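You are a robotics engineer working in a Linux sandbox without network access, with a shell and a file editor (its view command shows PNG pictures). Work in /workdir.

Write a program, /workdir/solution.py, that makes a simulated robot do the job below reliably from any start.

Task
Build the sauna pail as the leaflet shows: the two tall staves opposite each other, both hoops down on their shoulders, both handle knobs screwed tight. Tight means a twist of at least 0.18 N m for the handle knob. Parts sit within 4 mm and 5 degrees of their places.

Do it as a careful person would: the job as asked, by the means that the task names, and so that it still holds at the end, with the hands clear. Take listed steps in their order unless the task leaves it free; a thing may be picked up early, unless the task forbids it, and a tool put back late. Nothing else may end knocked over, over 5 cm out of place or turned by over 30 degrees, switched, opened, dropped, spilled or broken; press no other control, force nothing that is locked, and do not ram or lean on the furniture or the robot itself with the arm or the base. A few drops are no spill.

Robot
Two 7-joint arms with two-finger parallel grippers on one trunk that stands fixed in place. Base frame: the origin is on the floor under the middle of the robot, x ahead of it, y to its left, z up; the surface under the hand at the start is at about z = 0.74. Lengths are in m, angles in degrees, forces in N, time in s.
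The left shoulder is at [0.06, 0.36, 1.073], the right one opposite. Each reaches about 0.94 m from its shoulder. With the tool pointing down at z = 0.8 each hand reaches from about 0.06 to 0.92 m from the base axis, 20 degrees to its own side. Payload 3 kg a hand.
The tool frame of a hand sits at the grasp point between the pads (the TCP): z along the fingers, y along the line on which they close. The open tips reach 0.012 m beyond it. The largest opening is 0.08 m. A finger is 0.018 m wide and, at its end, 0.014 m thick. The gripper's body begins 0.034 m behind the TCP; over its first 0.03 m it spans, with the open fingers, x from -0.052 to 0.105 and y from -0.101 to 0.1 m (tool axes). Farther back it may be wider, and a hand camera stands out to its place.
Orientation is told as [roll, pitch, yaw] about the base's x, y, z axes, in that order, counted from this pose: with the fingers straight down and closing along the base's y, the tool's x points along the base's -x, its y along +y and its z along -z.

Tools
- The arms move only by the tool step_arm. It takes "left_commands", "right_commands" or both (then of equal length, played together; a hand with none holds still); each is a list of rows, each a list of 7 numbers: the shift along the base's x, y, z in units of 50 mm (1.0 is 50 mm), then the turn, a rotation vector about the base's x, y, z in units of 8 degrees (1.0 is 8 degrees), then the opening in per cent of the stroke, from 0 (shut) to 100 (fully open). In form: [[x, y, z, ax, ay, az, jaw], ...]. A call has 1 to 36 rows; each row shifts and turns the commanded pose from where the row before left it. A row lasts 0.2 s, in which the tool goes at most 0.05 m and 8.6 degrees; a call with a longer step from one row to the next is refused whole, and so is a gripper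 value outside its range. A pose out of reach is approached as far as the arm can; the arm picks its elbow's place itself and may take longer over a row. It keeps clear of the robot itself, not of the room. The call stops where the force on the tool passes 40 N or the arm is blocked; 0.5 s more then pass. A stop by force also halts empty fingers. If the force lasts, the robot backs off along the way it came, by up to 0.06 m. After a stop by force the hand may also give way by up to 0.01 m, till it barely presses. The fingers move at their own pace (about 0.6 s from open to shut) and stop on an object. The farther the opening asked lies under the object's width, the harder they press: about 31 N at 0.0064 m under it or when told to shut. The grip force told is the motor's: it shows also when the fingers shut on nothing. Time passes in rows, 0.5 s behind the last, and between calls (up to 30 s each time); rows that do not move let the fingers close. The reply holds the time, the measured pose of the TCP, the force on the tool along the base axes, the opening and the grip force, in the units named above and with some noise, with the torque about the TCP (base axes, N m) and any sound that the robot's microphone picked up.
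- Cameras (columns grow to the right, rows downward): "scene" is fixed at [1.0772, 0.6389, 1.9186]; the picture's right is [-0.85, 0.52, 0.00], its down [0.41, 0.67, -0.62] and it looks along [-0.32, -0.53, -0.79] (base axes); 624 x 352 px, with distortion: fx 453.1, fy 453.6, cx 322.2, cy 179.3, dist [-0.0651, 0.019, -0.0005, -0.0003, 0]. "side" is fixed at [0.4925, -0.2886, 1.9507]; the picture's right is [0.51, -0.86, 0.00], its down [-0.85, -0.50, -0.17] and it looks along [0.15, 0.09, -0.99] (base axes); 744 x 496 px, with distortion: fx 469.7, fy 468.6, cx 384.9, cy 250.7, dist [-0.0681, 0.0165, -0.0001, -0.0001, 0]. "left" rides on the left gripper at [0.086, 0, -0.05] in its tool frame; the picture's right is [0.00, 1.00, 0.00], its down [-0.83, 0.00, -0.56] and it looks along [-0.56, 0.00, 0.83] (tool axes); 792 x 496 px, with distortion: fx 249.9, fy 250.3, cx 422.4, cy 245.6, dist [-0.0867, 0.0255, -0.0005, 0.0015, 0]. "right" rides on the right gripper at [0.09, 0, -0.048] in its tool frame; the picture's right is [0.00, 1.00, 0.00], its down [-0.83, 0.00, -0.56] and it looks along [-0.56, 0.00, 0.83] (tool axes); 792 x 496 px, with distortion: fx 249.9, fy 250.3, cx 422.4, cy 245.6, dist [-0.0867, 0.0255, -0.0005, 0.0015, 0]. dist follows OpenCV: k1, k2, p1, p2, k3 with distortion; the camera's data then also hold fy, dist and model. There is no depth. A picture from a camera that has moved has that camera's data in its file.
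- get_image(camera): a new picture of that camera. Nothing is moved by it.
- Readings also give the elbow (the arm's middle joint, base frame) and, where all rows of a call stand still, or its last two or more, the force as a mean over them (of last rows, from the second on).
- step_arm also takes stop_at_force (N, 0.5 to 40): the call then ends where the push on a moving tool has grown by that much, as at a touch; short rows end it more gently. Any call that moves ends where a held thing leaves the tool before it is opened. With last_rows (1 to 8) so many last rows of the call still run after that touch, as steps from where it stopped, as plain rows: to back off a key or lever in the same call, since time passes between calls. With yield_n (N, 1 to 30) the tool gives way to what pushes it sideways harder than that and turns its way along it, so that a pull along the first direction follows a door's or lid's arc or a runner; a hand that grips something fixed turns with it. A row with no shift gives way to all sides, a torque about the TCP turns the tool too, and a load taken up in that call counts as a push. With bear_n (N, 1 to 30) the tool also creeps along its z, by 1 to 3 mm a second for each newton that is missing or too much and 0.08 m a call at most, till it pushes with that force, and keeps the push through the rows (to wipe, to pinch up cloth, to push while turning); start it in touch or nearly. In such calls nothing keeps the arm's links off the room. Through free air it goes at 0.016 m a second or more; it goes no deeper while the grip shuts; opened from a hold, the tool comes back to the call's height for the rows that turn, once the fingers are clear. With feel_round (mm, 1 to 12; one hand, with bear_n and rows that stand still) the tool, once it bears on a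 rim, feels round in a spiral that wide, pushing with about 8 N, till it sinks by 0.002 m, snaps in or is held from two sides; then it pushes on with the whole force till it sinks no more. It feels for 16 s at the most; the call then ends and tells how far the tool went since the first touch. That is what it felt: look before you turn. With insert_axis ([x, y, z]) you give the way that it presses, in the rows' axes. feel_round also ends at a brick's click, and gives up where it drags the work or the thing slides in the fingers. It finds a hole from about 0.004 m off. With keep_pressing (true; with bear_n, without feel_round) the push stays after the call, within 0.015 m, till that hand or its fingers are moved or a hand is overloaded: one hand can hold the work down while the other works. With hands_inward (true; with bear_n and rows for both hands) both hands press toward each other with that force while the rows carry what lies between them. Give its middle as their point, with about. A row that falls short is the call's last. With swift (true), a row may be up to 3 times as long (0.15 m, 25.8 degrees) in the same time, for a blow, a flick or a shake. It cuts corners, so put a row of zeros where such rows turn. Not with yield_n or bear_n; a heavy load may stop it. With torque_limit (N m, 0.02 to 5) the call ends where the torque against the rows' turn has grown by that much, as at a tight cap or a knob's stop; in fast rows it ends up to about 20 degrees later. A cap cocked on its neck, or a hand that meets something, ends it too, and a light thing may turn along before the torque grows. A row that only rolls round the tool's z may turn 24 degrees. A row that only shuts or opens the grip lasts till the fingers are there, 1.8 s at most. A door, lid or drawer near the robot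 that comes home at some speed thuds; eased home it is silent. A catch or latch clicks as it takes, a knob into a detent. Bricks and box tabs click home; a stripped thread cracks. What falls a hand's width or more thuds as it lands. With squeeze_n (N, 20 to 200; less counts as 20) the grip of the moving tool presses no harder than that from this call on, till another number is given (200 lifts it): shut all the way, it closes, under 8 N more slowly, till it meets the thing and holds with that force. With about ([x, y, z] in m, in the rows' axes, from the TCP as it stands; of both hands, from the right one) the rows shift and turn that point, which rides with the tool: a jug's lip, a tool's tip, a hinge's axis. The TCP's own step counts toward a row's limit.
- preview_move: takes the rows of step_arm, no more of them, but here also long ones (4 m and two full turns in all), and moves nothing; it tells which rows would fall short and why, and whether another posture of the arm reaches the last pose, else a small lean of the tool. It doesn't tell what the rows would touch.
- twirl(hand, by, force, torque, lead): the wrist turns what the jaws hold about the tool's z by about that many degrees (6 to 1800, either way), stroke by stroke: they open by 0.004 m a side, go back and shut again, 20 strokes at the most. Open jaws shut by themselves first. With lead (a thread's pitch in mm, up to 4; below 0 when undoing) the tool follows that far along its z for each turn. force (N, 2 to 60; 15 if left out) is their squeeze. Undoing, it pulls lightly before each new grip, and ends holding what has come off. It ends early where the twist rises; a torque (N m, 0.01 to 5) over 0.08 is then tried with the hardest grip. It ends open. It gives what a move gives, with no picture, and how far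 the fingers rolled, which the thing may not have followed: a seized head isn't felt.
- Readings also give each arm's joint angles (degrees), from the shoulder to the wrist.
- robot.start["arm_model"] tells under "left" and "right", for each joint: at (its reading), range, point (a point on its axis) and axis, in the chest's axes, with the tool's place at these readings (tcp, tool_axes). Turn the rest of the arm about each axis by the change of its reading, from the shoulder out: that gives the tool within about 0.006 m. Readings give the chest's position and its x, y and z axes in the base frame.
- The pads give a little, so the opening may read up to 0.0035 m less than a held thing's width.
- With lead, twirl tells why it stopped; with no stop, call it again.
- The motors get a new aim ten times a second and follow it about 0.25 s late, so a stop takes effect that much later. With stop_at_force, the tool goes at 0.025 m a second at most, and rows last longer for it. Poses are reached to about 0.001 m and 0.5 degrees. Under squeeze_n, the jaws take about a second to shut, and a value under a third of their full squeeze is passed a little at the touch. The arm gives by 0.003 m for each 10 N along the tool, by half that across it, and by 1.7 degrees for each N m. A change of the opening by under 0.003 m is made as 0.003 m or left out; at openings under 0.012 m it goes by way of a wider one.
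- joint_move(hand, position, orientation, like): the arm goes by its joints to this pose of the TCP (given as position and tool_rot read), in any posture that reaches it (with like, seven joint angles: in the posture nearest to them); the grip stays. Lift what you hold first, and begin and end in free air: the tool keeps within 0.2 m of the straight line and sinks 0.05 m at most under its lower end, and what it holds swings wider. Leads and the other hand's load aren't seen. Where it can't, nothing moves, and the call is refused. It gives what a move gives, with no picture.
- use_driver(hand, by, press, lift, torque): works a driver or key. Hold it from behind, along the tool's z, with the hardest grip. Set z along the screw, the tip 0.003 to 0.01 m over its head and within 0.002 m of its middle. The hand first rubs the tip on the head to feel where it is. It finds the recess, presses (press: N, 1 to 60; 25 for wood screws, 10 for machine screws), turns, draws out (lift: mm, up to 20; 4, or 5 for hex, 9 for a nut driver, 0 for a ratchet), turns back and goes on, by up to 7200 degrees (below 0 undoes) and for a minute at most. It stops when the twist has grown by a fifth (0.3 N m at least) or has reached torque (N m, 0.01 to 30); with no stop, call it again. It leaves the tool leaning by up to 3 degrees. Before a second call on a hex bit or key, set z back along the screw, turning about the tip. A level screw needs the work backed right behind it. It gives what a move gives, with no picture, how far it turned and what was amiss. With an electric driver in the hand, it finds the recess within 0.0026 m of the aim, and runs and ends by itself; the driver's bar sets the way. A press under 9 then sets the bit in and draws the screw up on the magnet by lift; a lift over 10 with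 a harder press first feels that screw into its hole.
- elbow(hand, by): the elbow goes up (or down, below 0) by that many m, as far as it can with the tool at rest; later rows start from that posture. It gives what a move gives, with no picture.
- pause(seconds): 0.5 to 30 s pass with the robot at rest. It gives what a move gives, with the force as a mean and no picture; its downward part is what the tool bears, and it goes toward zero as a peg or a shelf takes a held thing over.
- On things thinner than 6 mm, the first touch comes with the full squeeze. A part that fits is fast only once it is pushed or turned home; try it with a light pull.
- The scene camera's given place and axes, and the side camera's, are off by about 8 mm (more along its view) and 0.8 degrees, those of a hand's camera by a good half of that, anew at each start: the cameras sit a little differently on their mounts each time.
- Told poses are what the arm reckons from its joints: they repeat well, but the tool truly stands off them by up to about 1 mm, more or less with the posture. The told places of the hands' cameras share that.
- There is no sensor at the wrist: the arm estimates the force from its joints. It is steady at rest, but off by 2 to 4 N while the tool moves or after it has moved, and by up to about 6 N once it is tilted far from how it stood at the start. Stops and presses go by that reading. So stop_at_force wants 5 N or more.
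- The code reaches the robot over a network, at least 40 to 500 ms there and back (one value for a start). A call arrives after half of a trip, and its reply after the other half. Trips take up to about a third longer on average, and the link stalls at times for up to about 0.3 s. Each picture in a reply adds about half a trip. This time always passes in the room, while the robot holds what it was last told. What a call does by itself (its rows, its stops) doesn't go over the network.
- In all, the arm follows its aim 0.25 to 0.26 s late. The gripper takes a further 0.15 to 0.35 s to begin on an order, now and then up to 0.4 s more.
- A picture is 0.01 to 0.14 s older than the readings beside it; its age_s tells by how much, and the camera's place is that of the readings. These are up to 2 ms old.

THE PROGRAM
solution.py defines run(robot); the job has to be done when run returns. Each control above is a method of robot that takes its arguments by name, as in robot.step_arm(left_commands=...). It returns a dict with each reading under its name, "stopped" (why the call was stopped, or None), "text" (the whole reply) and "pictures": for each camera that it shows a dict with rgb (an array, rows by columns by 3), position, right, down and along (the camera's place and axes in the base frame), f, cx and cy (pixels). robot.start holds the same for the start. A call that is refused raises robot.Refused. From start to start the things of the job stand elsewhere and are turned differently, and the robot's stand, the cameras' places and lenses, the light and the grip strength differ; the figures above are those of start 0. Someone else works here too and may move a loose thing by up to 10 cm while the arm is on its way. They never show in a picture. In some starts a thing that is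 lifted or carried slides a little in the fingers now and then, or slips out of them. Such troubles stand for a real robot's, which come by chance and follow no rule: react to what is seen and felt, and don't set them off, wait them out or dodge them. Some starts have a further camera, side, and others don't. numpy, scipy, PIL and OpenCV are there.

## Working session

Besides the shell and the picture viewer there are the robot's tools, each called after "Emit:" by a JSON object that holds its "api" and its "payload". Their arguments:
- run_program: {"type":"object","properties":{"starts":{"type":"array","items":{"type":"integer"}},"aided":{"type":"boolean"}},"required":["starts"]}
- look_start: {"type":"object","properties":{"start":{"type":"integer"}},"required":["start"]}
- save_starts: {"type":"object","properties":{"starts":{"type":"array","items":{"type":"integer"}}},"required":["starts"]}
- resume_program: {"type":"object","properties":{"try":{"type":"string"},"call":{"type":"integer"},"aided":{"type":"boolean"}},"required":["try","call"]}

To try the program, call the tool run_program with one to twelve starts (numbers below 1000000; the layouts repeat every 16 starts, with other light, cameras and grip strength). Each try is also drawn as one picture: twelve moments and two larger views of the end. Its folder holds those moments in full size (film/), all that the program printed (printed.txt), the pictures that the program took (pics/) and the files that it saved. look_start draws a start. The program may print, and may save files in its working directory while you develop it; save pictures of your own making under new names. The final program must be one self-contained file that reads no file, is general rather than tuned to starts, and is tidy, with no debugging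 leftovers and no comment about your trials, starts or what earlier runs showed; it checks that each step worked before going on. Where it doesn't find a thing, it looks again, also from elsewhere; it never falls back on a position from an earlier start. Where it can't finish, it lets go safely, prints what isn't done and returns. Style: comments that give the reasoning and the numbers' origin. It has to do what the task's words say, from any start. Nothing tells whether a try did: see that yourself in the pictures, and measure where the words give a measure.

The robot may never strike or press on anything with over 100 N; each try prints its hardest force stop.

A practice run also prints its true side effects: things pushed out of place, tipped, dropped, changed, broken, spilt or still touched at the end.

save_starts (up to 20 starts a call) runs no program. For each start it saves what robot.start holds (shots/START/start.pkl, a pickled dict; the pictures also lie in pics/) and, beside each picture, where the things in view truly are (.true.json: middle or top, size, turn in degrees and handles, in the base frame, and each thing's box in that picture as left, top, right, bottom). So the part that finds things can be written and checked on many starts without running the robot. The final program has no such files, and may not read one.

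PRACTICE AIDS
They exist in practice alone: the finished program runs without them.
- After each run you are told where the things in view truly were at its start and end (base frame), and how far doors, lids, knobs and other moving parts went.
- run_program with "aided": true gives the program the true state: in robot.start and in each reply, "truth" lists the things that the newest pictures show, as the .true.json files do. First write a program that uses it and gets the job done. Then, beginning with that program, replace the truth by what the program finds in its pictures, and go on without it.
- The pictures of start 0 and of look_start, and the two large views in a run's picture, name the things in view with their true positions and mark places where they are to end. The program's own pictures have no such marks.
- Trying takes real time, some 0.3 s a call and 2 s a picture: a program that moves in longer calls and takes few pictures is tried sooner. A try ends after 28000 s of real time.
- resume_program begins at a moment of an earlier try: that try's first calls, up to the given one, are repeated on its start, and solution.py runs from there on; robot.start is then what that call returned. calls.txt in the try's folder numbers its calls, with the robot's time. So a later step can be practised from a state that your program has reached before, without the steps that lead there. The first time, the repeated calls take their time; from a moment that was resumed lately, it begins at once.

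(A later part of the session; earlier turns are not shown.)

```bash
cd /workdir && cat dev/src/60_job.py dev/src/90_run.py
```

```text
# ------------------------------------------------------------------ the job

def stave_grips(tall):
    """Across the thickness near the top, either way round. Leaning the hand over, and gripping
    5 mm off the middle, lets it pass close by a tall stave's neck."""
    x, z, width = (-0.0004, NECK_HEIGHT - 0.009, 0.010) if tall else (0.0006, STAVE_HEIGHT - 0.014, 0.012)
    angles = [(-20, 0), (-30, 0), (-40, 0)] if tall else [(0, 0), (-14, 0), (14, 0), (-30, 0.005)]
    return [Grip(tool(-offset * heading(yaw) + (x, 0, z), yaw, lean), width, 0.036, abs(lean) / 60)
            for yaw in (-90, 90) for lean, offset in angles]


def ear_grips(radius, z, leans):
    """The camera is over the hoop's middle, and the hand leans outward."""
    return [Grip(frame(yaw=ear) @ tool((radius, 0, z), 0, lean), 0.0136, 0.04, abs(lean - leans[0]) / 30)
            for ear in (0, 180) for lean in leans]


def wall_grips(radius, z, turns, leans):
    """One finger inside a round wall and one outside."""
    return [Grip(frame(yaw=turn) @ tool((radius, 0, z), yaw, lean), 0.0025, 0.03, abs(lean) / 60)
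            for turn in turns for yaw in (-90, 90) for lean in leans]


def bar_grips(offsets, leans):
    """Across the width; towards an end where the pail leaves no room for the hand in the middle."""
    return [Grip(frame(yaw=yaw) @ tool((x, 0, 0.016 if lean else 0.0135), 0, lean), 0.0252, 0.045, abs(x) / 0.05 + abs(lean) / 40)
            for yaw in (0, 180) for x in offsets for lean in leans]


PAST_EARS = [turn for turn in range(0, 360, 15) if abs(wrap(turn, 180)) > 20]
GRIPS = {WIDE_HOOP: ear_grips(0.108, 0.017, (37, 45)),
         NARROW_HOOP: ear_grips(0.0995, 0.0135, (0, 10)),
         LINER: wall_grips(LINER_RADIUS - 0.0015, LINER_HEIGHT + 0.001, range(0, 360, 30), [0]),
         BAR: bar_grips((0, -0.03, 0.03, -0.06, 0.06), (0, -20, 20, 40)),
         KNOB: [Grip(tool((0, 0, 0.015), yaw), 0.0279, 0.05, 0) for yaw in range(0, 360, 60)]}
SPARE_GRIPS = {WIDE_HOOP: wall_grips(0.092, 0.017, PAST_EARS, (0, -30, 30)),
               NARROW_HOOP: wall_grips(0.088, 0.016, PAST_EARS, (0, -30, 30)),
               BAR: bar_grips((0, -0.045, 0.045, -0.088, 0.088), (0, -30, 30, 45))}
STAVE_GRIPS = {SHORT: stave_grips(False), TALL: stave_grips(True)}
STAVE_LIFT = TENON + STAVE_HEIGHT + 0.02  # takes a tenon over the short staves
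FINGERTIP = 0.012
NEAR_ENOUGH = 0.695  # from the right shoulder; the upright hand reaches 0.79 m


class Job(Bench):
    def __init__(self, robot):
        super().__init__(robot)
        somewhere = frame(TABLE * UP)
        self.pail = Thing("pail", BOTTOM, somewhere)
        self.rack = Thing("rack", RACK, somewhere)
        self.wide = Thing("wide hoop", WIDE_HOOP, somewhere)
        self.narrow = Thing("narrow hoop", NARROW_HOOP, somewhere)
        self.liner = Thing("liner", LINER, somewhere)
        self.bar = Thing("handle bar", BAR, somewhere)
        self.knobs = [Thing("knob", KNOB, somewhere) for _ in range(2)]
        self.staves = [Thing("short stave", SHORT, slot, self.rack) for slot in RACK_SLOTS]
        self.filled = {}  # slot number: stave; the tall staves go into 0 and 6

    # -------------------------------------------------------------- finding the parts

    def overview(self):
        """Pictures of the table from above everything on it, with the hand turned three ways."""
        views = []
        for x, y, yaw in ((0.6, -0.45, 0), (0.7, -0.2, -70), (0.6, 0.05, 10), (0.7, -0.2, 100)):
            self.right.go((tool((x, y, 1.11), yaw), FREE), rest=1)
            views.append(self.right.look())
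        return views

    def find_parts(self):
        for arm in (self.left, self.right):
            arm.go((shifted(arm.pose, (1.12 - arm.position[2]) * UP), FREE))
        self.park(self.left)
        views = self.overview()
        # The camera's mount is unknown so far: find the bottom in one picture, then fit both to all.
        if not self.search(self.pail, views[:1], freedom=spread((10, 10, 8), (0.5, 0.5, 10))):
            raise Trouble("the pail's bottom is not to be seen")
        self.pail.pose = on_table(self.pail.pose)
        self.things.append(self.pail)
        for count in range(1, len(views) + 1):
            fit(self.pail, views[:count], self.things, reach=0.012, calibrate=True)
        self.things += [self.rack] + self.staves
        if not self.search(self.rack, views):
            raise Trouble("the rack is not to be seen")
        for stave in sorted(self.staves, key=lambda stave: self.neck_seen(stave, views))[-2:]:
            stave.name, stave.shape = "tall stave", TALL
        for thing in [self.liner, self.wide, self.narrow, self.bar] + self.knobs:
            if not self.search(thing, views):
                raise Trouble(f"the {thing.name} is not to be seen")
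            self.things.append(thing)
        room = self.room()
        self.area = room.low[:, :2].min(axis=0), room.high[:, :2].max(axis=0)
        self.calibrate(self.right, self.pail, [(180, -20), (70, 0), (-50, -25)], views)

    def neck_seen(self, stave, views):
        neck = Thing("neck", NECK, stave.pose)
        return match([neck], views, self.things + [neck])[0]

    def calibrate(self, arm, thing, angles, views=()):
        """Close looks at a thing's slots from several sides tell how the camera sits on the hand."""
        views = list(views) + self.views_of(arm, thing.position, angles, 0.13)
        for reach in (0.015, 0.005):
            thing.pose = on_table(thing.pose)
            fit(thing, views, self.things, reach=reach, calibrate=True)
        if self.match(thing, views) < SURE:
            raise Trouble(f"the pictures of the {thing.name} don't agree")
        arm.calibrated = True

    def use(self, arm):
        self.park(self.left if arm is self.right else self.right)
        if not arm.calibrated:
            self.calibrate(arm, self.rack, [(0, 0), (90, -15), (-90, -15), (-170, 0)])

    def bring_near(self):
        """Draws the bottom, under two fingertips, to where the right hand reaches its far side."""
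        arm = self.right
        away = (self.pail.position - arm.shoulder) * (1, 1, 0)
        if np.linalg.norm(away) < NEAR_ENOUGH + 0.005:
            return
        shift = NEAR_ENOUGH * unit(away) - away
        back = np.clip(np.linalg.norm(away) - 0.75, 0.01, 0.06)
        pose = tool(self.pail.position - back * unit(away) + (BOTTOM_HEIGHT + FINGERTIP) * UP, bearing(away))
        arm.opening = 0.06
        self.travel(arm, shifted(pose, 0.025 * UP))
        self.confirm(arm, self.pail, [arm.look()])
        arm.touch(shifted(pose, -0.004 * UP))
        arm.step(arm.rows([(shifted(arm.pose, shift), 0.006)]), bear_n=10)
        self.pail.pose = shifted(self.pail.pose, shift)
        arm.go((shifted(arm.pose, 0.1 * UP), NEAR), rest=1)
        self.confirm(arm, self.pail, [arm.look()])

    # -------------------------------------------------------------- staves

    def plan_staves(self):
        """The cheapest (stave, grip, slot) sequence in the leaflet's order, or None. Whether a grip
        can be used depends on which staves stand near it then, in the rack and in the pail."""
        arm = self.right
        waiting = [s for s in self.staves if s.parent is self.rack]
        sites = [Thing("slot", TALL if k % 6 == 0 else SHORT, slot, self.pail) for k, slot in enumerate(SLOTS)] + waiting
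        others = [t for t in self.things if t not in self.staves]
        ways = {}
        for k, site in enumerate(sites):
            room = Room(sites + others)
            for n, grip in enumerate(STAVE_GRIPS[site.shape] if k not in self.filled else []):
                rise = 0.08 if site.shape is TALL and k < 12 else STAVE_LIFT
                gaps, cost = self.column(arm, site.pose @ grip.pose, grip.opening, room, rise)
                if gaps is not None and gaps[len(sites):].min() > SNUG:
                    ways[k, n] = cost + grip.cost, {m for m in range(len(sites)) if m != k and gaps[m] < SNUG}
        moves = {}
        for (source, n), (slot, m) in itertools.product(ways, ways):
            if slot < 12 <= source and n == m and sites[source].shape is sites[slot].shape:
                (one, beside), (two, near) = ways[source, n], ways[slot, n]
                moves.setdefault((source, slot), []).append((one + two, n, (beside | near) - {source, slot}))
        known = {}

        def best(taken):
            empty = [[k for k in ks if k not in taken] for ks in ((0, 6), range(1, 6), range(7, 12))]
            slots = empty[0] or next((side for side in empty[1:] if 0 < len(side) < 5), empty[1] + empty[2])
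            if slots and taken not in known:
                known[taken] = np.inf, None
                for source, slot in itertools.product(taken, slots):
                    free = [(cost, n) for cost, n, blocks in moves.get((source, slot), []) if taken.isdisjoint(blocks)]
                    if free:
                        cost, n = min(free)
                        after, rest = best(taken ^ {source, slot})
                        cost += after + 0.5 * ({(slot - 1) % 12, (slot + 1) % 12} <= taken)  # a tight fit
                        if cost < known[taken][0]:
                            known[taken] = cost, [(sites[source], STAVE_GRIPS[sites[source].shape][n], slot)] + rest
            return known[taken] if slots else (0.0, [])

        return best(frozenset(self.filled) | frozenset(range(12, len(sites))))

    def choose_handle(self):
        """Numbers the slots so that the tall staves stand about 25 degrees left of the right arm's
        line of reach: then its last joint has room for all the others."""
        start = self.pail.pose
        wish = bearing(self.pail.position - self.right.shoulder) + 25
        for turn in sorted(range(0, 360, 30), key=lambda t: abs(wrap(yaw_of(start) + t - wish)))[:4]:
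            self.pail.pose = start @ frame(yaw=turn)
            if self.plan_staves()[1] is not None:
                return True
        return False

    def set_stave(self, stave, grip, slot):
        arm = self.right
        self.pick(arm, stave, grip)
        # The staves are wedges: 6 mm further out there are 3 mm more between the neighbours.
        self.lower(arm, SLOTS[slot], [(0.006, 0, 0.06 if stave.shape is TALL else STAVE_LIFT), (0.006, 0, TENON + 0.006)])
        self.release(arm, self.pail, SLOTS[slot])
        self.filled[slot] = stave

    def set_staves(self):
        while len(self.filled) < 12:
            self.attempt(self.next_stave)

    def next_stave(self):
        if not self.filled:
            self.bring_near()
            self.choose_handle()
        _, plan = self.plan_staves()
        if plan is None:
            raise Trouble("the staves are out of reach")
        self.set_stave(*plan[0])

    # -------------------------------------------------------------- putting parts on

    def sight(self, arm):
        """Looks at the held thing and the pail together, so that most errors of the camera cancel."""
        views = [arm.look()]
        self.follow(arm, views)
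        self.confirm(arm, self.pail, views)

    def lower(self, arm, seat, stops):
        """Brings the held thing down onto its seat in the pail. It looks at each stop, which is an
        offset from the seat, and then goes exactly over the next one before it sinks."""

        def holding(offset):
            return self.pail.pose @ seat @ frame(offset) @ inverse(arm.held.local)

        self.travel(arm, holding(stops[0]))
        for here, there in zip(stops, stops[1:] + [(0, 0, -0.003)]):
            self.sight(arm)
            arm.touch(holding((*there[:2], here[2])), holding(there))
            if arm.position[2] > holding(there)[2, 3] + 0.006:
                raise Trouble(f"the {arm.held.name} is caught")
        self.sight(arm)

    def fetch(self, thing, seats, rise):
        """Takes the thing with a grip that suits one of its seats, too. Gives the arm and that seat.
        Where no such grip can be had as it lies, it is first laid down elsewhere."""
        arms = (self.right, self.left)
        ways = [(self.effort(arm, thing, self.pail.pose @ seat, grip, rise) + (arm is self.left), arm, grip, seat)
                for arm, grip, seat in itertools.product(arms, GRIPS[thing.shape], seats)]
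        ways = sorted((way for way in ways if way[0] < np.inf), key=lambda way: way[0])

        def cheapest(ways, pose):
            best = np.inf, None
            for way in ways:
                if way[0] < best[0]:
                    best = min(best, (way[0] + self.effort(way[1], thing, pose, way[2]), way[1:]), key=lambda b: b[0])
            return best[1]

        if ways and cheapest(ways, thing.pose) is None:
            spares = [(self.effort(arm, thing, thing.pose, grip), arm, grip)
                      for arm in arms for grip in SPARE_GRIPS.get(thing.shape, GRIPS[thing.shape])]
            spares = sorted((way for way in spares if way[0] < np.inf), key=lambda way: way[0])
            for pose in self.free_places(thing) if spares else []:
                # With a margin, as it won't lie exactly there.
                if all(cheapest(ways, shifted(pose, (x, 0, 0))) for x in (0.01, 0)) and cheapest(spares, pose):
                    arm, grip = cheapest(spares, pose)
                    self.use(arm)
                    self.pick(arm, thing, grip)
                    self.put_down(arm, pose)
                    break
        if cheapest(ways, thing.pose) is None:
            raise Trouble(f"the {thing.name} is out of reach")
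        arm, grip, seat = cheapest(ways, thing.pose)
        self.use(arm)
        self.pick(arm, thing, grip)
        return arm, seat

    def install(self, thing, level, yaws, heights):
        """Seats a thing at that level over the bottom. On the way it stops at the given heights."""
        seats = [frame((BOTTOM_HEIGHT + level) * UP, yaw) for yaw in yaws]
        arm, seat = self.fetch(thing, seats, heights[0] - level)
        self.lower(arm, seat, [(0, 0, height - level) for height in heights])
        self.release(arm, self.pail, seat)

    def set_hoop(self, hoop):
        if hoop is self.wide:
            self.install(hoop, SHOULDERS[0], (-90, 90), [STUD_HEIGHT + 0.02, STAVE_HEIGHT + 0.01, SHOULDERS[1] + 0.005, SHOULDERS[1] - 0.015])
        else:
            self.install(hoop, SHOULDERS[1], (-90, 90), [STUD_HEIGHT + 0.02, NECK_HEIGHT + 0.005, NECK_HEIGHT - 0.015, STAVE_HEIGHT + 0.005])

    def set_liner(self):
        self.install(self.liner, 0, range(0, 360, 30), [STUD_HEIGHT + 0.02, NECK_HEIGHT + 0.005, STAVE_HEIGHT + 0.005, STAVE_HEIGHT - 0.03])

    def set_bar(self):
        self.install(self.bar, NECK_HEIGHT, (0, 180), [STUD_HEIGHT + 0.02, STUD_HEIGHT + 0.005])

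    def set_knob(self, knob, slot):
        seats = [SLOTS[slot] @ frame((STUD_HEIGHT - 0.002) * UP, yaw) for yaw in range(0, 360, 60)]
        arm, seat = self.fetch(knob, seats, 0.03)
        self.lower(arm, seat, [(0, 0, 0.025), (0, 0, 0.007)])
        reply = arm.read(self.robot.twirl(hand=arm.name, by=1800, force=15, torque=0.25, lead=1.0))
        self.release(arm, self.pail)

    def attempt(self, step, *arguments):
        for tries_left in range(2, -1, -1):
            try:
                return step(*arguments)
            except Trouble:
                if not tries_left or self.left.held or self.right.held:
                    raise

    def build(self):
        if not self.things:
            self.find_parts()
        self.set_staves()
        for hoop in (self.wide, self.narrow):
            if hoop.parent is not self.pail:
                self.attempt(self.set_hoop, hoop)
        if self.liner.parent is not self.pail:
            self.attempt(self.set_liner)
        if self.bar.parent is not self.pail:
            self.attempt(self.set_bar)
        for knob, slot in zip(self.knobs, (6, 0)):
            if knob.parent is not self.pail:
                self.attempt(self.set_knob, knob, slot)
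        self.park(self.right)


def run(robot):
    Job(robot).build()
```

```bash
cd /workdir && cat dev/debug.py dev/build.py dev/lib.py dev/lg.sh dev/mock.py
```

```text
# ===================== DEV ONLY =====================
import pickle, time, base64, traceback
_run = run
class Tap:
    def __init__(s, robot): s.r = robot; s.n = 0; s.clock = 0; s.start = robot.start; s.Refused = robot.Refused; s.log = open('log.txt', 'w')
    def __getattr__(s, name):
        def call(**kw):
            rep = getattr(s.r, name)(**kw); s.n += 1; s.clock = rep.get('clock', s.clock); s.last = rep
            h = kw.get('hand') or ('left' if 'left_commands' in kw else 'right')
            if name != 'get_image' and h + '_position' in rep:
                s.log.write(f"#{s.n} t={s.clock:.1f} {name} {h} rows={len(kw.get(h + '_commands', []))} { {k: v for k, v in kw.items() if 'commands' not in k and k != 'hand'} } p={rep[h + '_position']} r={rep[h + '_tool_rot']} F={rep[h + '_contact_force']} M={rep[h + '_moment']} w={rep[h + '_gripper_width']} g={rep[h + '_gripper_force']} q={np.round(rep[h + '_joint angles']).astype(int).tolist()} stop={rep['stopped']}\n")
                extra = [l for l in rep['text'].splitlines() if l.strip() and not l.split(':')[0].strip().startswith(('left_', 'right_', 'clock', 'chest'))]
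                if extra: s.log.write('    ' + ' | '.join(extra)[:600] + '\n')
            else: s.log.write(f"#{s.n} {name} {kw if name == 'get_image' else rep.get('text', '')[:300]}\n")
            s.log.flush()
            return rep
        return call
def say(*a): TAP.log.write('  > ' + ' '.join(map(str, a)) + '\n'); TAP.log.flush()
def show(t): return f"{t.name} {np.round(t.position*1e3,1)} yaw {yaw_of(t.pose):.1f} tilt {tilt_of(t.pose):.1f}"
def delta(a, b):
    d = inverse(a) @ b; return f"{np.round(d[:3,3]*1e3,1)} {np.round(Rotation.from_matrix(d[:3,:3]).as_rotvec(degrees=True),1)}"
SHAPES = {k: v for k, v in list(globals().items()) if isinstance(v, Shape)}
class Pick(pickle.Pickler):
    def persistent_id(s, o):
        if isinstance(o, Shape): return next((k for k, v in SHAPES.items() if v is o), None)
        if isinstance(o, Tap): return 'robot'
class Unpick(pickle.Unpickler):
    def persistent_load(s, k): return TAP if k == 'robot' else SHAPES[k]
def plain(job):
    ts = job.things
    def ref(v):
        if isinstance(v, Thing): return ('T', next(i for i, t in enumerate(allt) if t is v))
        if isinstance(v, Arm): return ('A', v.name)
        if isinstance(v, list): return ('L', [ref(x) for x in v])
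        if isinstance(v, dict): return ('D', {k: ref(x) for k, x in v.items()})
        return ('V', v)
    allt = [job.pail, job.rack, job.wide, job.narrow, job.liner, job.bar] + job.knobs + job.staves
    T = [(t.name, next((k for k, v in SHAPES.items() if v is t.shape), None), t.local, ref(t.parent)) for t in allt]
    J = {k: ref(v) for k, v in vars(job).items() if k not in ('robot', 'left', 'right', 'views')}
    A = {a.name: {k: ref(v) for k, v in vars(a).items() if k != 'robot'} for a in (job.left, job.right)}
    return dict(T=T, J=J, A=A)
def restore(job, st):
    allt = [job.pail, job.rack, job.wide, job.narrow, job.liner, job.bar] + job.knobs + job.staves
    def de(r):
        k, v = r
        return allt[v] if k == 'T' else getattr(job, v) if k == 'A' else [de(x) for x in v] if k == 'L' else {a: de(x) for a, x in v.items()} if k == 'D' else v
    for t, (n, s, l, p) in zip(allt, st['T']): t.name, t.shape, t.local, t.parent = n, SHAPES[s] if s else t.shape, l, de(p)
    for k, v in st['J'].items(): setattr(job, k, de(v))
    for n, a in st['A'].items():
        for k, v in a.items(): setattr(getattr(job, n), k, de(v))
def checkpoint(tag):
    if TAP: pickle.dump(plain(JOB), open(f'state_{TAP.n:03d}.pkl', 'wb')); say('STATE', TAP.n, tag)
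def overlay(view, group, things, scale=1.5):
    P, T, O, K, _ = view.outline(group, Room(things + view.hand)); im = cv2.resize(view.lens['rgb'], None, fx=scale, fy=scale, interpolation=cv2.INTER_CUBIC)
    if len(P):
        off, slope, c = view.edges(P, T, O, K, 0.002); u = (view.project(P) + .5) * scale - .5
        ok = (np.abs(off) < np.maximum(1.5, 0.0012 * np.linalg.norm(slope, axis=1))) & (c > 1.5 * FAINT)
        for p, g, k in zip(u, ok, K): cv2.circle(im, (int(round(p[0])), int(round(p[1]))), 1, ((0, 255, 0) if k != 2 else (0, 255, 255)) if g else ((255, 0, 0) if k != 2 else (255, 0, 255)), -1)
    return np.ascontiguousarray(im[::-1, ::-1])
def hook(cls, name, after=None, before=None):
    if not hasattr(cls, name): return
    old = getattr(cls, name)
    def new(self, *a, **k):
        c = before(self, *a, **k) if before else None
        r = old(self, *a, **k)
        if after: after(self, c, r, *a, **k)
        return r
    setattr(cls, name, new)
def _looked(arm, c, view):
    view.n = TAP.n; lens = dict(view.lens); lens['rgb'] = cv2.imencode('.png', lens['rgb'])[1]
    pickle.dump(dict(lens=lens, arm=arm.name, state=plain(JOB), truth=TAP.last.get('truth')), open(f'look_{TAP.n:03d}.pkl', 'wb'))
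def _tracked(job, c, ok, thing, views, *a, **k):
    m = match(job.group(thing), views, job.things)
    say('track', thing.name, 'ok' if ok else 'FAILED', f'{m[0]:.2f} n={m[1]:.0f}', 'moved', delta(c, thing.pose), '->', show(thing))
def _searched(job, c, ok, thing, views, *a, **k):
    ts = job.things + [t for t in job.group(thing) if t not in job.things]; m = match(job.group(thing), views, ts)
    say('search', ok, f'{m[0]:.2f} n={m[1]:.0f}', show(thing))
TAP = JOB = None
def install():
    hook(Arm, 'look', _looked)
    hook(Bench, 'track', _tracked, lambda j, t, *a, **k: t.pose)
    hook(Bench, 'search', _searched)
    hook(Bench, 'travel', lambda j, c, r, arm, goal, *a, **k: say('arrived', delta(goal, arm.pose), 'posture', (lambda p: p and (round(p.last_joint), round(p.swivel), round(p.stretch, 3), np.round(p.elbow, 2)))(arm.posture(goal)), 'elbow', np.round(arm.elbow, 2)))
    hook(Job, 'calibrate', lambda j, c, r, arm, *a, **k: say('mount', arm.name, delta(np.eye(4), arm.mount), show(j.pail)))
    for n in MARKS: hook(Job, n, before=lambda j, *a, n=n, **k: checkpoint(n + ' ' + ' '.join(x.name if isinstance(x, Thing) else str(np.round(tool_angles(x.pose))) if isinstance(x, Grip) else str(x) if isinstance(x, int) else '' for x in a)))
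    old = Trouble.__init__
    def init(self, *a): old(self, *a); say('TROUBLE', *a)
    Trouble.__init__ = init
MARKS = ['choose_handle', 'bring_near', 'set_stave', 'set_hoop', 'set_liner', 'set_bar', 'set_knob', 'inspect']
def run(robot):
    global TAP
    TAP = Tap(robot); install(); old = Job.__init__
    def init(self, robot):
        global JOB
        JOB = self
        if RESUME:
            now = robot.start; st, first, n = pickle.loads(base64.b64decode(RESUME)); robot.start = first; TAP.n = n
            old(self, robot); restore(self, st)
        else: old(self, robot)
    Job.__init__ = init
    try: (MAIN if 'MAIN' in globals() else _run)(TAP)
    except Exception: say(traceback.format_exc()); print(traceback.format_exc()[-700:])
    checkpoint('end'); print('calls', TAP.n, 'clock', TAP.clock, 'cpu', round(time.process_time()))
# usage: build.py final | dev [main.py] [run_folder call]
import sys,glob,pickle,base64,re,shutil
src=''.join(open(f).read() for f in sorted(glob.glob('/workdir/dev/src/*.py')))
if sys.argv[1]!='final':
    args=sys.argv[2:]; src+=open('/workdir/dev/debug.py').read()
    if args and args[0].endswith('.py'): src+=open(args.pop(0)).read()
    res=None
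    if args:
        st=pickle.load(open(f'{args[0]}/state_{int(args[1]):03d}.pkl','rb'))
        first=pickle.load(open('/workdir/shots/0/start.pkl','rb'))
        for p in first['pictures'].values(): p.pop('rgb')
        res=base64.b64encode(pickle.dumps((st,first,int(args[1])))).decode()
    src+=f'\nRESUME = {res!r}\n'
compile(src,'solution.py','exec'); open('/workdir/solution.py','w').write(src)
# dev only: load the sources and fake a robot for offline work
import glob, pickle, time, json
SRC=''.join(open(f).read() for f in sorted(glob.glob('/workdir/dev/src/*.py')))
exec(compile(SRC,'solution','exec'))
class Fake:
    def __init__(s,k): s.start=pickle.load(open(f'/workdir/shots/{k}/start.pkl','rb'))
def oldview(arm,run,tag,width=0.08):
    p=list(pickle.load(open(f'{run}/{tag}.pkl','rb'))['pictures'].values())[0]
    arm.pose=camera_pose(p)@inverse(arm.camera); arm.width=width
    return View(p,arm)
def overlay(view,group,things,scale=2,crop=True):
    P,T,O,K,_=view.outline(group,Room(things+view.hand)); im=cv2.resize(view.lens['rgb'],None,fx=scale,fy=scale,interpolation=cv2.INTER_CUBIC)
    if len(P):
        off,slope,c=view.edges(P,T,O,K,0.002); u=(view.project(P)+.5)*scale-.5
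        ok=(np.abs(off)<np.maximum(1.5,0.0012*np.linalg.norm(slope,axis=1)))&(c>1.5*FAINT)
        for p,g,k in zip(u,ok,K): cv2.circle(im,(int(round(p[0])),int(round(p[1]))),1,((0,255,0) if k!=2 else (0,255,255)) if g else ((255,0,0) if k!=2 else (255,0,255)),-1)
    return np.ascontiguousarray(im[::-1,::-1])
def save(name,ims,ncol=2):
    H=max(i.shape[0] for i in ims); W=max(i.shape[1] for i in ims)
    ims=[np.pad(i,((0,H-i.shape[0]),(0,W-i.shape[1]),(0,0))) for i in ims]
    while len(ims)%ncol: ims.append(ims[0]*0)
    cv2.imwrite(f'/workdir/v/{name}.png',np.vstack([np.hstack(ims[i:i+ncol]) for i in range(0,len(ims),ncol)])[...,::-1])
def show(t): return f"{t.name} {np.round(t.position*1e3,1)} yaw {yaw_of(t.pose):.1f} tilt {tilt_of(t.pose):.1f}"
_dbg=open('/workdir/dev/debug.py').read()
exec(_dbg[_dbg.index('SHAPES ='):_dbg.index('class Pick')]); exec(_dbg[_dbg.index('def plain'):_dbg.index('def checkpoint')]); exec(_dbg[_dbg.index('def delta'):_dbg.index('SHAPES =')])
def rundir(n): return glob.glob(f'/workdir/runs/{int(n):03d}_*')[0] if isinstance(n,int) else f'/workdir/runs/{n[0]:03d}_start{n[1]}'
def loadlook(run,n,job=None):
    d=pickle.load(open(f'{rundir(run)}/look_{n:03d}.pkl','rb')); d['lens']['rgb']=cv2.imdecode(d['lens']['rgb'],1)
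    J=job or Job(Fake(0))
    if job is None: restore(J,d['state'])
    A=getattr(J,d['arm']); keep=A.pose,A.width; st=d['state']['A'][d['arm']]; A.pose,A.width=st['pose'][1],st['width'][1]
    v=View(d['lens'],A)
    if job is not None: A.pose,A.width=keep
    return J,v
def loadstate(run,n):
    J=Job(Fake(0)); restore(J,pickle.load(open(f'{rundir(run)}/state_{n:03d}.pkl','rb'))); return J
def looks(run): return sorted(int(f[-7:-4]) for f in glob.glob(rundir(run)+'/look_*.pkl'))
#!/bin/bash
# lg.sh [run] : compact log
d=$(ls -d /workdir/runs/${1:-}* | tail -1)
grep -v -e "joints allow a turn about the tool's z of: \[[-0-9., ]*\]$" -e get_image $d/log.txt | sed -e 's/np.float64//g; s/step_arm //; s/ stop=None//; s/ M=\[[^]]*\]//; s/ {} / /; s/array//g; s/  */ /g'
# offline dry run of the motion logic: ideal robot, no pictures
import sys
__name__='mock'; exec(open('dev/t2.py').read())
class Mock(Fake):
    class Refused(Exception): pass
    def __init__(s,k): super().__init__(k); s.t=0; s.n=0; s.pics=0; s.maxsw=0
    def reply(s):
        r={'stopped':None,'text':'','clock':s.t}
        for a in (s.job.left,s.job.right):
            y,p,ro=tool_angles(a.pose); po=a.posture(a.pose); q=list(a.joints)
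            if po: q[6]=po.last_joint
            r.update({a.name+'_position':a.position,a.name+'_tool_rot':[ro,p,y],a.name+'_gripper_width':a.width,a.name+'_contact_force':[0,0,0],a.name+'_moment':[0,0,0],a.name+'_joint angles':q,a.name+'_elbow':po.elbow if po else a.elbow})
        return r
    def step_arm(s,left_commands=None,right_commands=None,**k):
        a=s.job.left if left_commands else s.job.right; rows=left_commands or right_commands; s.t+=0.8+0.2*len(rows); s.n+=1
        if 'stop_at_force' in k or 'bear_n' in k: s.t+=0
        P=a.pose.copy()
        for r in rows:
            assert np.linalg.norm(r[:3])<=1 and np.linalg.norm(r[3:6])*8<=8.6,r
            P[:3,3]+=np.array(r[:3])*.05; P[:3,:3]=Rotation.from_rotvec(np.array(r[3:6])*8,degrees=True).as_matrix()@P[:3,:3]
            po=a.posture(P)
            if po is None: print('   !! unreachable',np.round(P[:3,3],3),np.round(tool_angles(P)))
            else: s.maxsw=max(s.maxsw,po.swivel)
        a.pose=P; a.width=rows[-1][6]*0.0008 or s.grip
        return s.reply()
    def elbow(s,**k): return s.reply()
    def pause(s,**k): return s.reply()
    def twirl(s,**k): return s.reply()
def mockjob(k):
    J=truejob(k); M=Mock(k); M.job=J; J.robot=J.left.robot=J.right.robot=M
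    def look(a): M.pics+=1; return None
    Arm.look=look; Bench.track=lambda *a,**k:True
    old=Bench.pick
    def pick(self,arm,thing,grip): self.robot.grip=grip.width; return old(self,arm,thing,grip)
    if not hasattr(Bench,'_p'): Bench.pick=pick; Bench._p=1
    for a in (J.left,J.right): a.go((shifted(a.pose,(1.12-a.position[2])*UP),FREE))
    J.park(J.left)
    return J,M
def mockreal(k,run=9):
    J0=truejob(k); import os
    f=f'runs/{run:03d}_start{k}/state_018.pkl'; S=loadstate((run,k),18) if os.path.exists(f) else loadstate(8,18)
    J,M=mockjob(k)
    for a,b in zip([J.bar]+J.knobs,[S.bar]+S.knobs): a.pose=on_table(b.pose); J.things.append(a)
    def cal(self,arm,thing,angles,views=()): print('   calibration views',len(self.views_of(arm,thing.position,angles,0.13))); arm.calibrated=True
    room=J.room(); J.area=room.low[:,:2].min(axis=0),room.high[:,:2].max(axis=0)
    Job.calibrate=cal; J.right.calibrated=True
    return J,M
if sys.argv[0].endswith('mock.py'):
  quick='q' in sys.argv
  old=Bench.pick
  def pk(self,arm,thing,grip):
      if thing.shape not in (SHORT,TALL): print(f'  t={self.robot.t:.0f} cpu={time.time()-t:.0f} pick',arm.name,show(thing),np.round(grip.pose[:3,3],3),np.round(tool_angles(thing.pose@grip.pose)))
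      return old(self,arm,thing,grip)
  Bench.pick=pk
  for k in [int(a) for a in sys.argv[1:] if a!='q']:
    J,M=mockreal(k); t=time.time()
    try:
        if quick:
            J.bring_near(); J.choose_handle()
            for s,g,j in J.plan_staves()[1]: s.parent,s.local=J.pail,SLOTS[j]; J.filled[j]=s
        J.build(); r='ok'
    except Trouble as e: r='TROUBLE '+str(e)
    print(k,r,f'phi0={yaw_of(J.pail.pose):.0f} t={M.t:.0f} calls={M.n} pics={M.pics} cpu={time.time()-t:.0f} swivel={M.maxsw:.0f}')
```

```bash
cd /workdir && dev/lg.sh 010_start3 | cut -c1-260 | tail -30; ls runs/010_start3 runs/010_start3/film; echo ------; dev/lg.sh 010_start0 | cut -c1-260 | tail -42
```

```text
 Job(robot).build()
 ~~~~~~~~~~~~~~~~^^
 File "solution.py", line 1240, in build
 self.set_staves()
 ~~~~~~~~~~~~~~~^^
 File "solution.py", line 1135, in set_staves
 self.attempt(self.next_stave)
 ~~~~~~~~~~~~^^^^^^^^^^^^^^^^^
 File "solution.py", line 1232, in attempt
 return step(*arguments)
 File "solution.py", line 1144, in next_stave
 self.set_stave(*plan[0])
 ~~~~~~~~~~~~~~^^^^^^^^^^
 File "solution.py", line 1322, in new
 r = old(self, *a, **k)
 File "solution.py", line 1129, in set_stave
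 self.lower(arm, SLOTS[slot], [(0.006, 0, 0.06 if stave.shape is TALL else STAVE_LIFT), (0.006, 0, TENON + 0.006)])
 ~~~~~~~~~~^^^^^^^^^^^^^^^^^^^^^^^^^^^^^^^^^^^^^^^^^^^^^^^^^^^^^^^^^^^^^^^^^^^^^^^^^^^^^^^^^^^^^^^^^^^^^^^^^^^^^^^^
 File "solution.py", line 1161, in lower
 self.travel(arm, holding(stops[0]))
 ~~~~~~~~~~~^^^^^^^^^^^^^^^^^^^^^^^^
 File "solution.py", line 1322, in new
 r = old(self, *a, **k)
 File "solution.py", line 824, in travel
 arm.go(*self.route(arm, goal), rest=1)
 ~~~~~~^^^^^^^^^^^^^^^^^^^^^^^^^^^^^^^^
 File "solution.py", line 693, in go
 raise Trouble(f"the {self.name} arm was stopped: {stopped}")
<run_path>.Trouble: the right arm was stopped: stopped in row 23 (right hand): the held thing left the tool; the commanded pose is now the measured one

runs/010_start3:
calls.txt
film
film.png
log.txt
look_005.pkl
look_007.pkl
look_009.pkl
look_011.pkl
look_013.pkl
look_015.pkl
look_018.pkl
look_021.pkl
pics
printed.txt
solution.py
state_018.pkl
state_024.pkl

runs/010_start3/film:
00_0s.png
01_7s.png
02_12s.png
03_12s.png
04_19s.png
05_38s.png
06_47s.png
07_55s.png
08_61s.png
09_61s.png
10_67s.png
11_67s.png
------
#30 t=76.1 right rows=36 p=[0.6695, -0.2257, 1.0193] r=[-0.2, -30.0, 123.6] F=[0.9, -1.1, -0.2] w=0.0101 g=30.9 q=[-18, 26, 27, 94, 16, 76, -121]
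 right joints allow a turn about the tool's z of: [250.0, -130.0] | stops so far: 1, the hardest at 40 N
#31 t=77.0 right rows=2 p=[0.6694, -0.2263, 1.0145] r=[-0.1, -30.0, 123.6] F=[0.0, -0.8, -0.8] w=0.0101 g=30.7 q=[-18, 27, 27, 94, 16, 76, -121]
 right joints allow a turn about the tool's z of: [250.0, -130.0] | stops so far: 1, the hardest at 40 N
 > arrived [ 0.5 0.2 -0.3] [ 0.1 0. -0.1] posture (-128, 1, (0.604), ([ 0.27, -0.34, 1.33])) elbow [ 0.27 -0.39 1.32]
 > Traceback (most recent call last):
 File "solution.py", line 1358, in run
 try: (MAIN if 'MAIN' in globals() else _run)(TAP)
 ~~~~~~~~~~~~~~~~~~~~~~~~~~~~~~~~~~~~~~~^^^^^
 File "solution.py", line 1255, in run
 Job(robot).build()
 ~~~~~~~~~~~~~~~~^^
 File "solution.py", line 1240, in build
 self.set_staves()
 ~~~~~~~~~~~~~~~^^
 File "solution.py", line 1135, in set_staves
 self.attempt(self.next_stave)
 ~~~~~~~~~~~~^^^^^^^^^^^^^^^^^
 File "solution.py", line 1232, in attempt
 return step(*arguments)
 File "solution.py", line 1144, in next_stave
 self.set_stave(*plan[0])
 ~~~~~~~~~~~~~~^^^^^^^^^^
 File "solution.py", line 1322, in new
 r = old(self, *a, **k)
 File "solution.py", line 1129, in set_stave
 self.lower(arm, SLOTS[slot], [(0.006, 0, 0.06 if stave.shape is TALL else STAVE_LIFT), (0.006, 0, TENON + 0.006)])
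 ~~~~~~~~~~^^^^^^^^^^^^^^^^^^^^^^^^^^^^^^^^^^^^^^^^^^^^^^^^^^^^^^^^^^^^^^^^^^^^^^^^^^^^^^^^^^^^^^^^^^^^^^^^^^^^^^^^
 File "solution.py", line 1163, in lower
 self.sight(arm)
 ~~~~~~~~~~^^^^^
 File "solution.py", line 1150, in sight
 views = [arm.look()]
 ~~~~~~~~^^
 File "solution.py", line 1323, in new
 if after: after(self, c, r, *a, **k)
 ~~~~~^^^^^^^^^^^^^^^^^^^^^
 File "solution.py", line 1328, in _looked
 pickle.dump(dict(lens=lens, arm=arm.name, state=plain(JOB), truth=TAP.last.get('truth')), open(f'look_{TAP.n:03d}.pkl', 'wb'))
 ~~~~~~~~~~~^^^^^^^^^^^^^^^^^^^^^^^^^^^^^^^^^^^^^^^^^^^^^^^^^^^^^^^^^^^^^^^^^^^^^^^^^^^^^^^^^^^^^^^^^^^^^^^^^^^^^^^^^^^^^^^^^^^
_pickle.PicklingError: Can't pickle <class '<run_path>.Grip'>: import of module '<run_path>' failed
```

```bash
cd /workdir && dev/lg.sh 010_start3 | grep -v -e '^ File' -e '\^\^' | cut -c1-250 | sed -n '/STATE 18/,/Traceback/p'; echo ------; dev/lg.sh 010_start0 | cut -c1-250 | sed -n '/STATE 18/,/^#30/p'; cat runs/010_start3/printed.txt | tail -8 | cut -c1-400
```

```text
 > STATE 18 bring_near 
 > STATE 18 choose_handle 
 > STATE 18 set_stave tall stave [-90. -30. 0.] 0
#19 t=55.4 right rows=23 p=[0.6406, 0.2255, 1.0189] r=[0.2, -29.8, 86.3] F=[3.9, -1.4, 1.7] w=0.0359 g=0.0 q=[16, 52, 42, 67, -14, 48, -40]
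#20 t=56.6 elbow right rows=0 {'by': 0.020224304836989893} p=[0.6402, 0.2257, 1.0192] r=[0.1, -29.9, 86.2] F=[3.4, -0.7, 1.7] w=0.0359 g=0.1 q=[26, 47, 25, 68, 4, 47, -48]
 > arrived [-1.3 0.3 2. ] [-0. 0. 0.2] posture (-58, 2, (0.675), ([ 0.27, -0.18, 1.24])) elbow [ 0.3 -0.2 1.23]
 > track rack ok 0.97 n=132 moved [-0.2 -1. -0.4] [-0.2 -0. 0.1] -> rack [599. 94.2 740. ] yaw 176.5 tilt 0.1
#22 t=59.5 right rows=11 p=[0.6422, 0.2222, 0.9528] r=[-0.2, -30.3, 86.9] F=[3.9, -1.4, 3.7] w=0.0359 g=0.1 q=[25, 51, 25, 71, 4, 40, -52]
#23 t=60.9 right rows=2 p=[0.6422, 0.2221, 0.9528] r=[-0.2, -30.3, 86.9] F=[3.9, -1.4, 3.7] w=0.0103 g=31.8 q=[25, 51, 25, 71, 4, 40, -52]
#24 t=66.8 right rows=36 p=[0.5267, 0.221, 1.1174] r=[0.0, -30.4, 28.2] F=[1.3, 0.7, 1.8] w=0.0 g=25.2 q=[51, 20, 2, 93, -20, 40, 37] stop=stopped in row 23 (right hand): the held thing left the tool; the commanded pose is now the measured one
 right joints allow a turn about the tool's z of: [90.0, -260.0] | stopped in row 23 (right hand): the held thing left the tool; the commanded pose is now the measured one
 > TROUBLE the right arm was stopped: stopped in row 23 (right hand): the held thing left the tool; the commanded pose is now the measured one
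 > Traceback (most recent call last):
------
 > STATE 18 bring_near 
#19 t=51.0 right rows=12 p=[0.7307, -0.181, 0.8055] r=[0.0, 0.1, 14.9] F=[0.6, 1.0, 0.4] w=0.0599 g=0.0 q=[7, 46, 9, 91, -10, 44, 6]
 > arrived [-0.4 0.3 0.2] [-0. 0.1 0. ] posture (0, 0, (0.609), ([ 0.33, -0.29, 1.24])) elbow [ 0.34 -0.31 1.23]
 > track pail ok 0.99 n=303 moved [-0. -0.2 -0. ] [-0. -0. 0.] -> pail [ 740.1 -179. 740.6] yaw 3.5 tilt 0.0
#21 t=53.4 right rows=8 {'stop_at_force': 8} p=[0.7304, -0.1804, 0.7798] r=[0.0, 0.0, 14.9] F=[-2.7, -0.2, 5.3] w=0.0599 g=0.0 q=[8, 49, 9, 90, -10, 42, 6]
#22 t=54.5 right rows=4 {'bear_n': 10} p=[0.7291, -0.1806, 0.7798] r=[0.0, -0.2, 14.8] F=[-1.2, -0.5, 3.8] w=0.0599 g=0.1 q=[8, 48, 9, 91, -10, 41, 6] stop=stopped in row 3 (right hand): the force on the tool passed its limit at 40 N (the readings ar
 right joints allow a turn about the tool's z of: [140.0, -240.0] | stops so far: 1, the hardest at 40 N | stopped in row 3 (right hand): the force on the tool passed its limit at 40 N (the readings are from after the stop); the commanded pose is now
#23 t=57.3 right rows=11 p=[0.729, -0.1808, 0.8799] r=[0.0, -0.3, 14.8] F=[1.4, 0.4, 0.9] w=0.0599 g=0.1 q=[7, 38, 10, 93, -8, 50, 5]
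 right joints allow a turn about the tool's z of: [140.0, -240.0] | stops so far: 1, the hardest at 40 N
 > track pail ok 1.00 n=360 moved [ 8.9 2. -0.1] [-0. 0. -0.] -> pail [ 740. -178.8 740.5] yaw 3.5 tilt 0.0
 > STATE 24 choose_handle 
 > STATE 24 set_stave tall stave [-90. -30. 0.] 6
#25 t=62.0 right rows=13 p=[0.6478, 0.1783, 1.0207] r=[-0.2, -29.9, 84.8] F=[-1.2, -2.7, -0.9] w=0.0361 g=0.0 q=[12, 44, 39, 78, -6, 43, -45]
 right joints allow a turn about the tool's z of: [180.0, -180.0] | stops so far: 1, the hardest at 40 N
#26 t=63.1 elbow right rows=0 {'by': 0.01674763959928005} p=[0.6484, 0.1789, 1.0209] r=[-0.2, -30.0, 84.7] F=[0.4, -1.5, -0.3] w=0.0361 g=0.1 q=[21, 41, 25, 78, 8, 43, -52]
 stops so far: 1, the hardest at 40 N
 > arrived [-0.7 -0.2 -0.3] [ 0.1 -0. -0.1] posture (-62, 0, (0.652), ([ 0.26, -0.2 , 1.27])) elbow [ 0.29 -0.23 1.26]
 > track rack ok 0.91 n=226 moved [ 0.1 -0.9 0.1] [-0.1 0.1 -0. ] -> rack [607.4 103.2 740.4] yaw 174.5 tilt 0.1
#28 t=66.3 right rows=11 p=[0.6464, 0.1765, 0.953] r=[0.3, -30.2, 84.5] F=[-0.8, -2.4, -1.1] w=0.0361 g=0.1 q=[21, 45, 25, 81, 8, 36, -54]
 right joints allow a turn about the tool's z of: [190.0, -180.0] | stops so far: 1, the hardest at 40 N
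#29 t=67.8 right rows=2 p=[0.6465, 0.1765, 0.9527] r=[0.2, -30.2, 84.5] F=[-0.4, -2.3, -1.0] w=0.0101 g=30.9 q=[21, 45, 25, 81, 8, 36, -54]
 right joints allow a turn about the tool's z of: [190.0, -180.0] | stops so far: 1, the hardest at 40 N
#30 t=76.1 right rows=36 p=[0.6695, -0.2257, 1.0193] r=[-0.2, -30.0, 123.6] F=[0.9, -1.1, -0.2] w=0.0101 g=30.9 q=[-18, 26, 27, 94, 16, 76, -121]
  File "solution.py", line 1360, in run
    checkpoint('end'); print('calls', TAP.n, 'clock', TAP.clock, 'cpu', round(time.process_time()))
    ~~~~~~~~~~^^^^^^^
  File "solution.py", line 1309, in checkpoint
    if TAP: pickle.dump(plain(JOB), open(f'state_{TAP.n:03d}.pkl', 'wb')); say('STATE', TAP.n, tag)
            ~~~~~~~~~~~^^^^^^^^^^^^^^^^^^^^^^^^^^^^^^^^^^^^^^^^^^^^^^^^^^
_pickle.PicklingError: Can't pickle <class '<run_path>.Grip'>: import of module '<run_path>' failed
```

View /workdir/runs/010_start3/film.png

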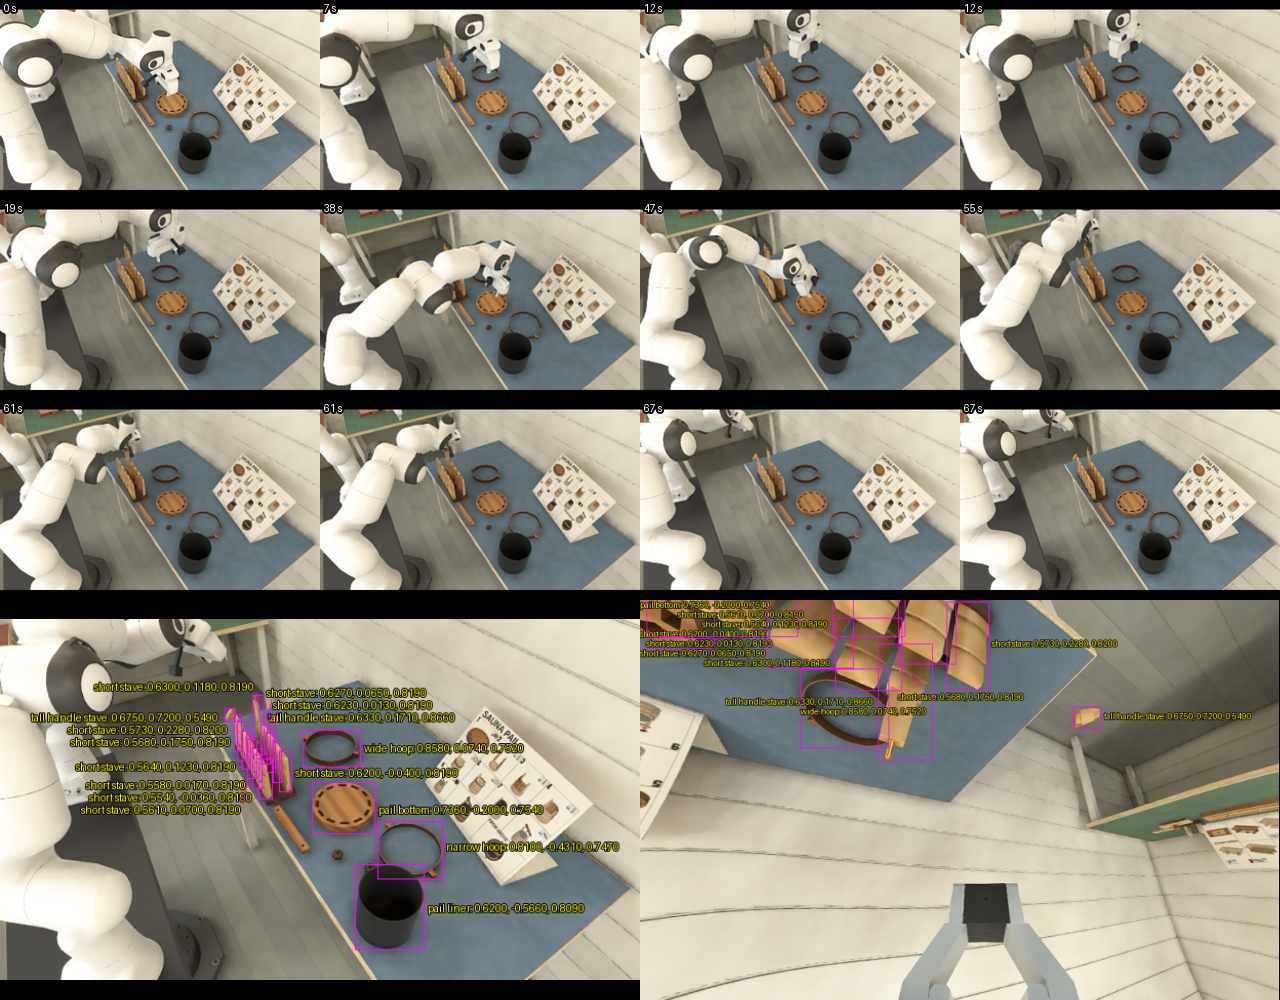

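```bash
cd /workdir && for d in runs/009_* runs/010_*; do echo $d; grep -B3 -A0 "bear_n" $d/log.txt | grep '^#' | sed -e 's/ q=.*stop=/ stop=/; s/step_arm right //; s/ w=.* g=[0-9.]*//' | cut -c1-200; done; cat runs/010_start3/calls.txt | tail -5 | cut -c1-200
```

```text
runs/009_start1
runs/009_start13
#20 t=63.4 rows=8 {'stop_at_force': 8} p=[0.74, -0.2024, 0.7794] r=[0.0, 0.0, 13.2] F=[-0.2, -0.5, 2.0] M=[0.16, -0.16, 0.11] stop=stopped in row 8 (right hand): the force on the tool changed by as mu
#21 t=65.6 rows=6 {'bear_n': 10} p=[0.7189, -0.2069, 0.7795] r=[0.0, -0.1, 13.2] F=[2.2, 1.0, 9.8] M=[0.33, -0.03, 0.05] stop=None
runs/009_start4
#20 t=54.4 rows=9 {'stop_at_force': 8} p=[0.7632, -0.2128, 0.7811] r=[0.2, 0.0, 12.1] F=[-0.7, 1.0, 0.5] M=[-0.13, -0.13, 0.15] stop=stopped in row 9 (right hand): the force on the tool changed by as 
#21 t=57.0 rows=10 {'bear_n': 10} p=[0.7232, -0.221, 0.7808] r=[0.4, -0.2, 11.9] F=[3.4, 0.4, 8.9] M=[0.3, -0.07, -0.09] stop=None
runs/009_start5
runs/009_start6
runs/009_start7
#20 t=59.5 rows=8 {'stop_at_force': 8} p=[0.7554, -0.1904, 0.7799] r=[0.0, 0.2, 13.6] F=[-0.8, -1.8, 1.5] M=[0.25, -0.07, 0.13] stop=stopped in row 8 (right hand): the force on the tool changed by as 
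#21 t=62.0 rows=9 {'bear_n': 10} p=[0.7182, -0.1996, 0.78] r=[0.0, -0.1, 13.7] F=[1.8, 0.7, 10.5] M=[0.29, 0.23, 0.15] stop=None
runs/010_start0
#21 t=53.4 rows=8 {'stop_at_force': 8} p=[0.7304, -0.1804, 0.7798] r=[0.0, 0.0, 14.9] F=[-2.7, -0.2, 5.3] M=[-0.06, -0.02, 0.06] stop=None
#22 t=54.5 rows=4 {'bear_n': 10} p=[0.7291, -0.1806, 0.7798] r=[0.0, -0.2, 14.8] F=[-1.2, -0.5, 3.8] M=[0.02, 0.18, 0.06] stop=stopped in row 3 (right hand): the force on the tool passed its limit at 
runs/010_start11
runs/010_start2
runs/010_start3
runs/010_start4
#21 t=53.4 rows=8 {'stop_at_force': 8} p=[0.7735, -0.2106, 0.7811] r=[0.0, 0.2, 12.0] F=[0.4, 0.7, 0.3] M=[-0.13, -0.16, 0.1] stop=stopped in row 8 (right hand): the force on the tool changed by as mu
#22 t=56.0 rows=10 {'bear_n': 10} p=[0.734, -0.2178, 0.7811] r=[0.0, -0.2, 12.0] F=[3.0, 1.2, 8.9] M=[0.0, -0.17, 0.08] stop=None
runs/010_start9
#21 t=53.1 rows=8 {'stop_at_force': 8} p=[0.7425, -0.2035, 0.7799] r=[0.0, -0.1, 12.9] F=[-2.2, -0.4, 5.9] M=[-0.05, 0.15, 0.23] stop=None
#22 t=54.7 rows=5 {'bear_n': 10} p=[0.729, -0.2057, 0.7799] r=[0.0, -0.4, 12.9] F=[3.0, 1.1, 8.5] M=[0.01, -0.07, 0.11] stop=None
20 56.6 s elbow
21 56.6 s get_image
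22 59.5 s step_arm
23 60.9 s step_arm
24 66.8 s step_arm
```

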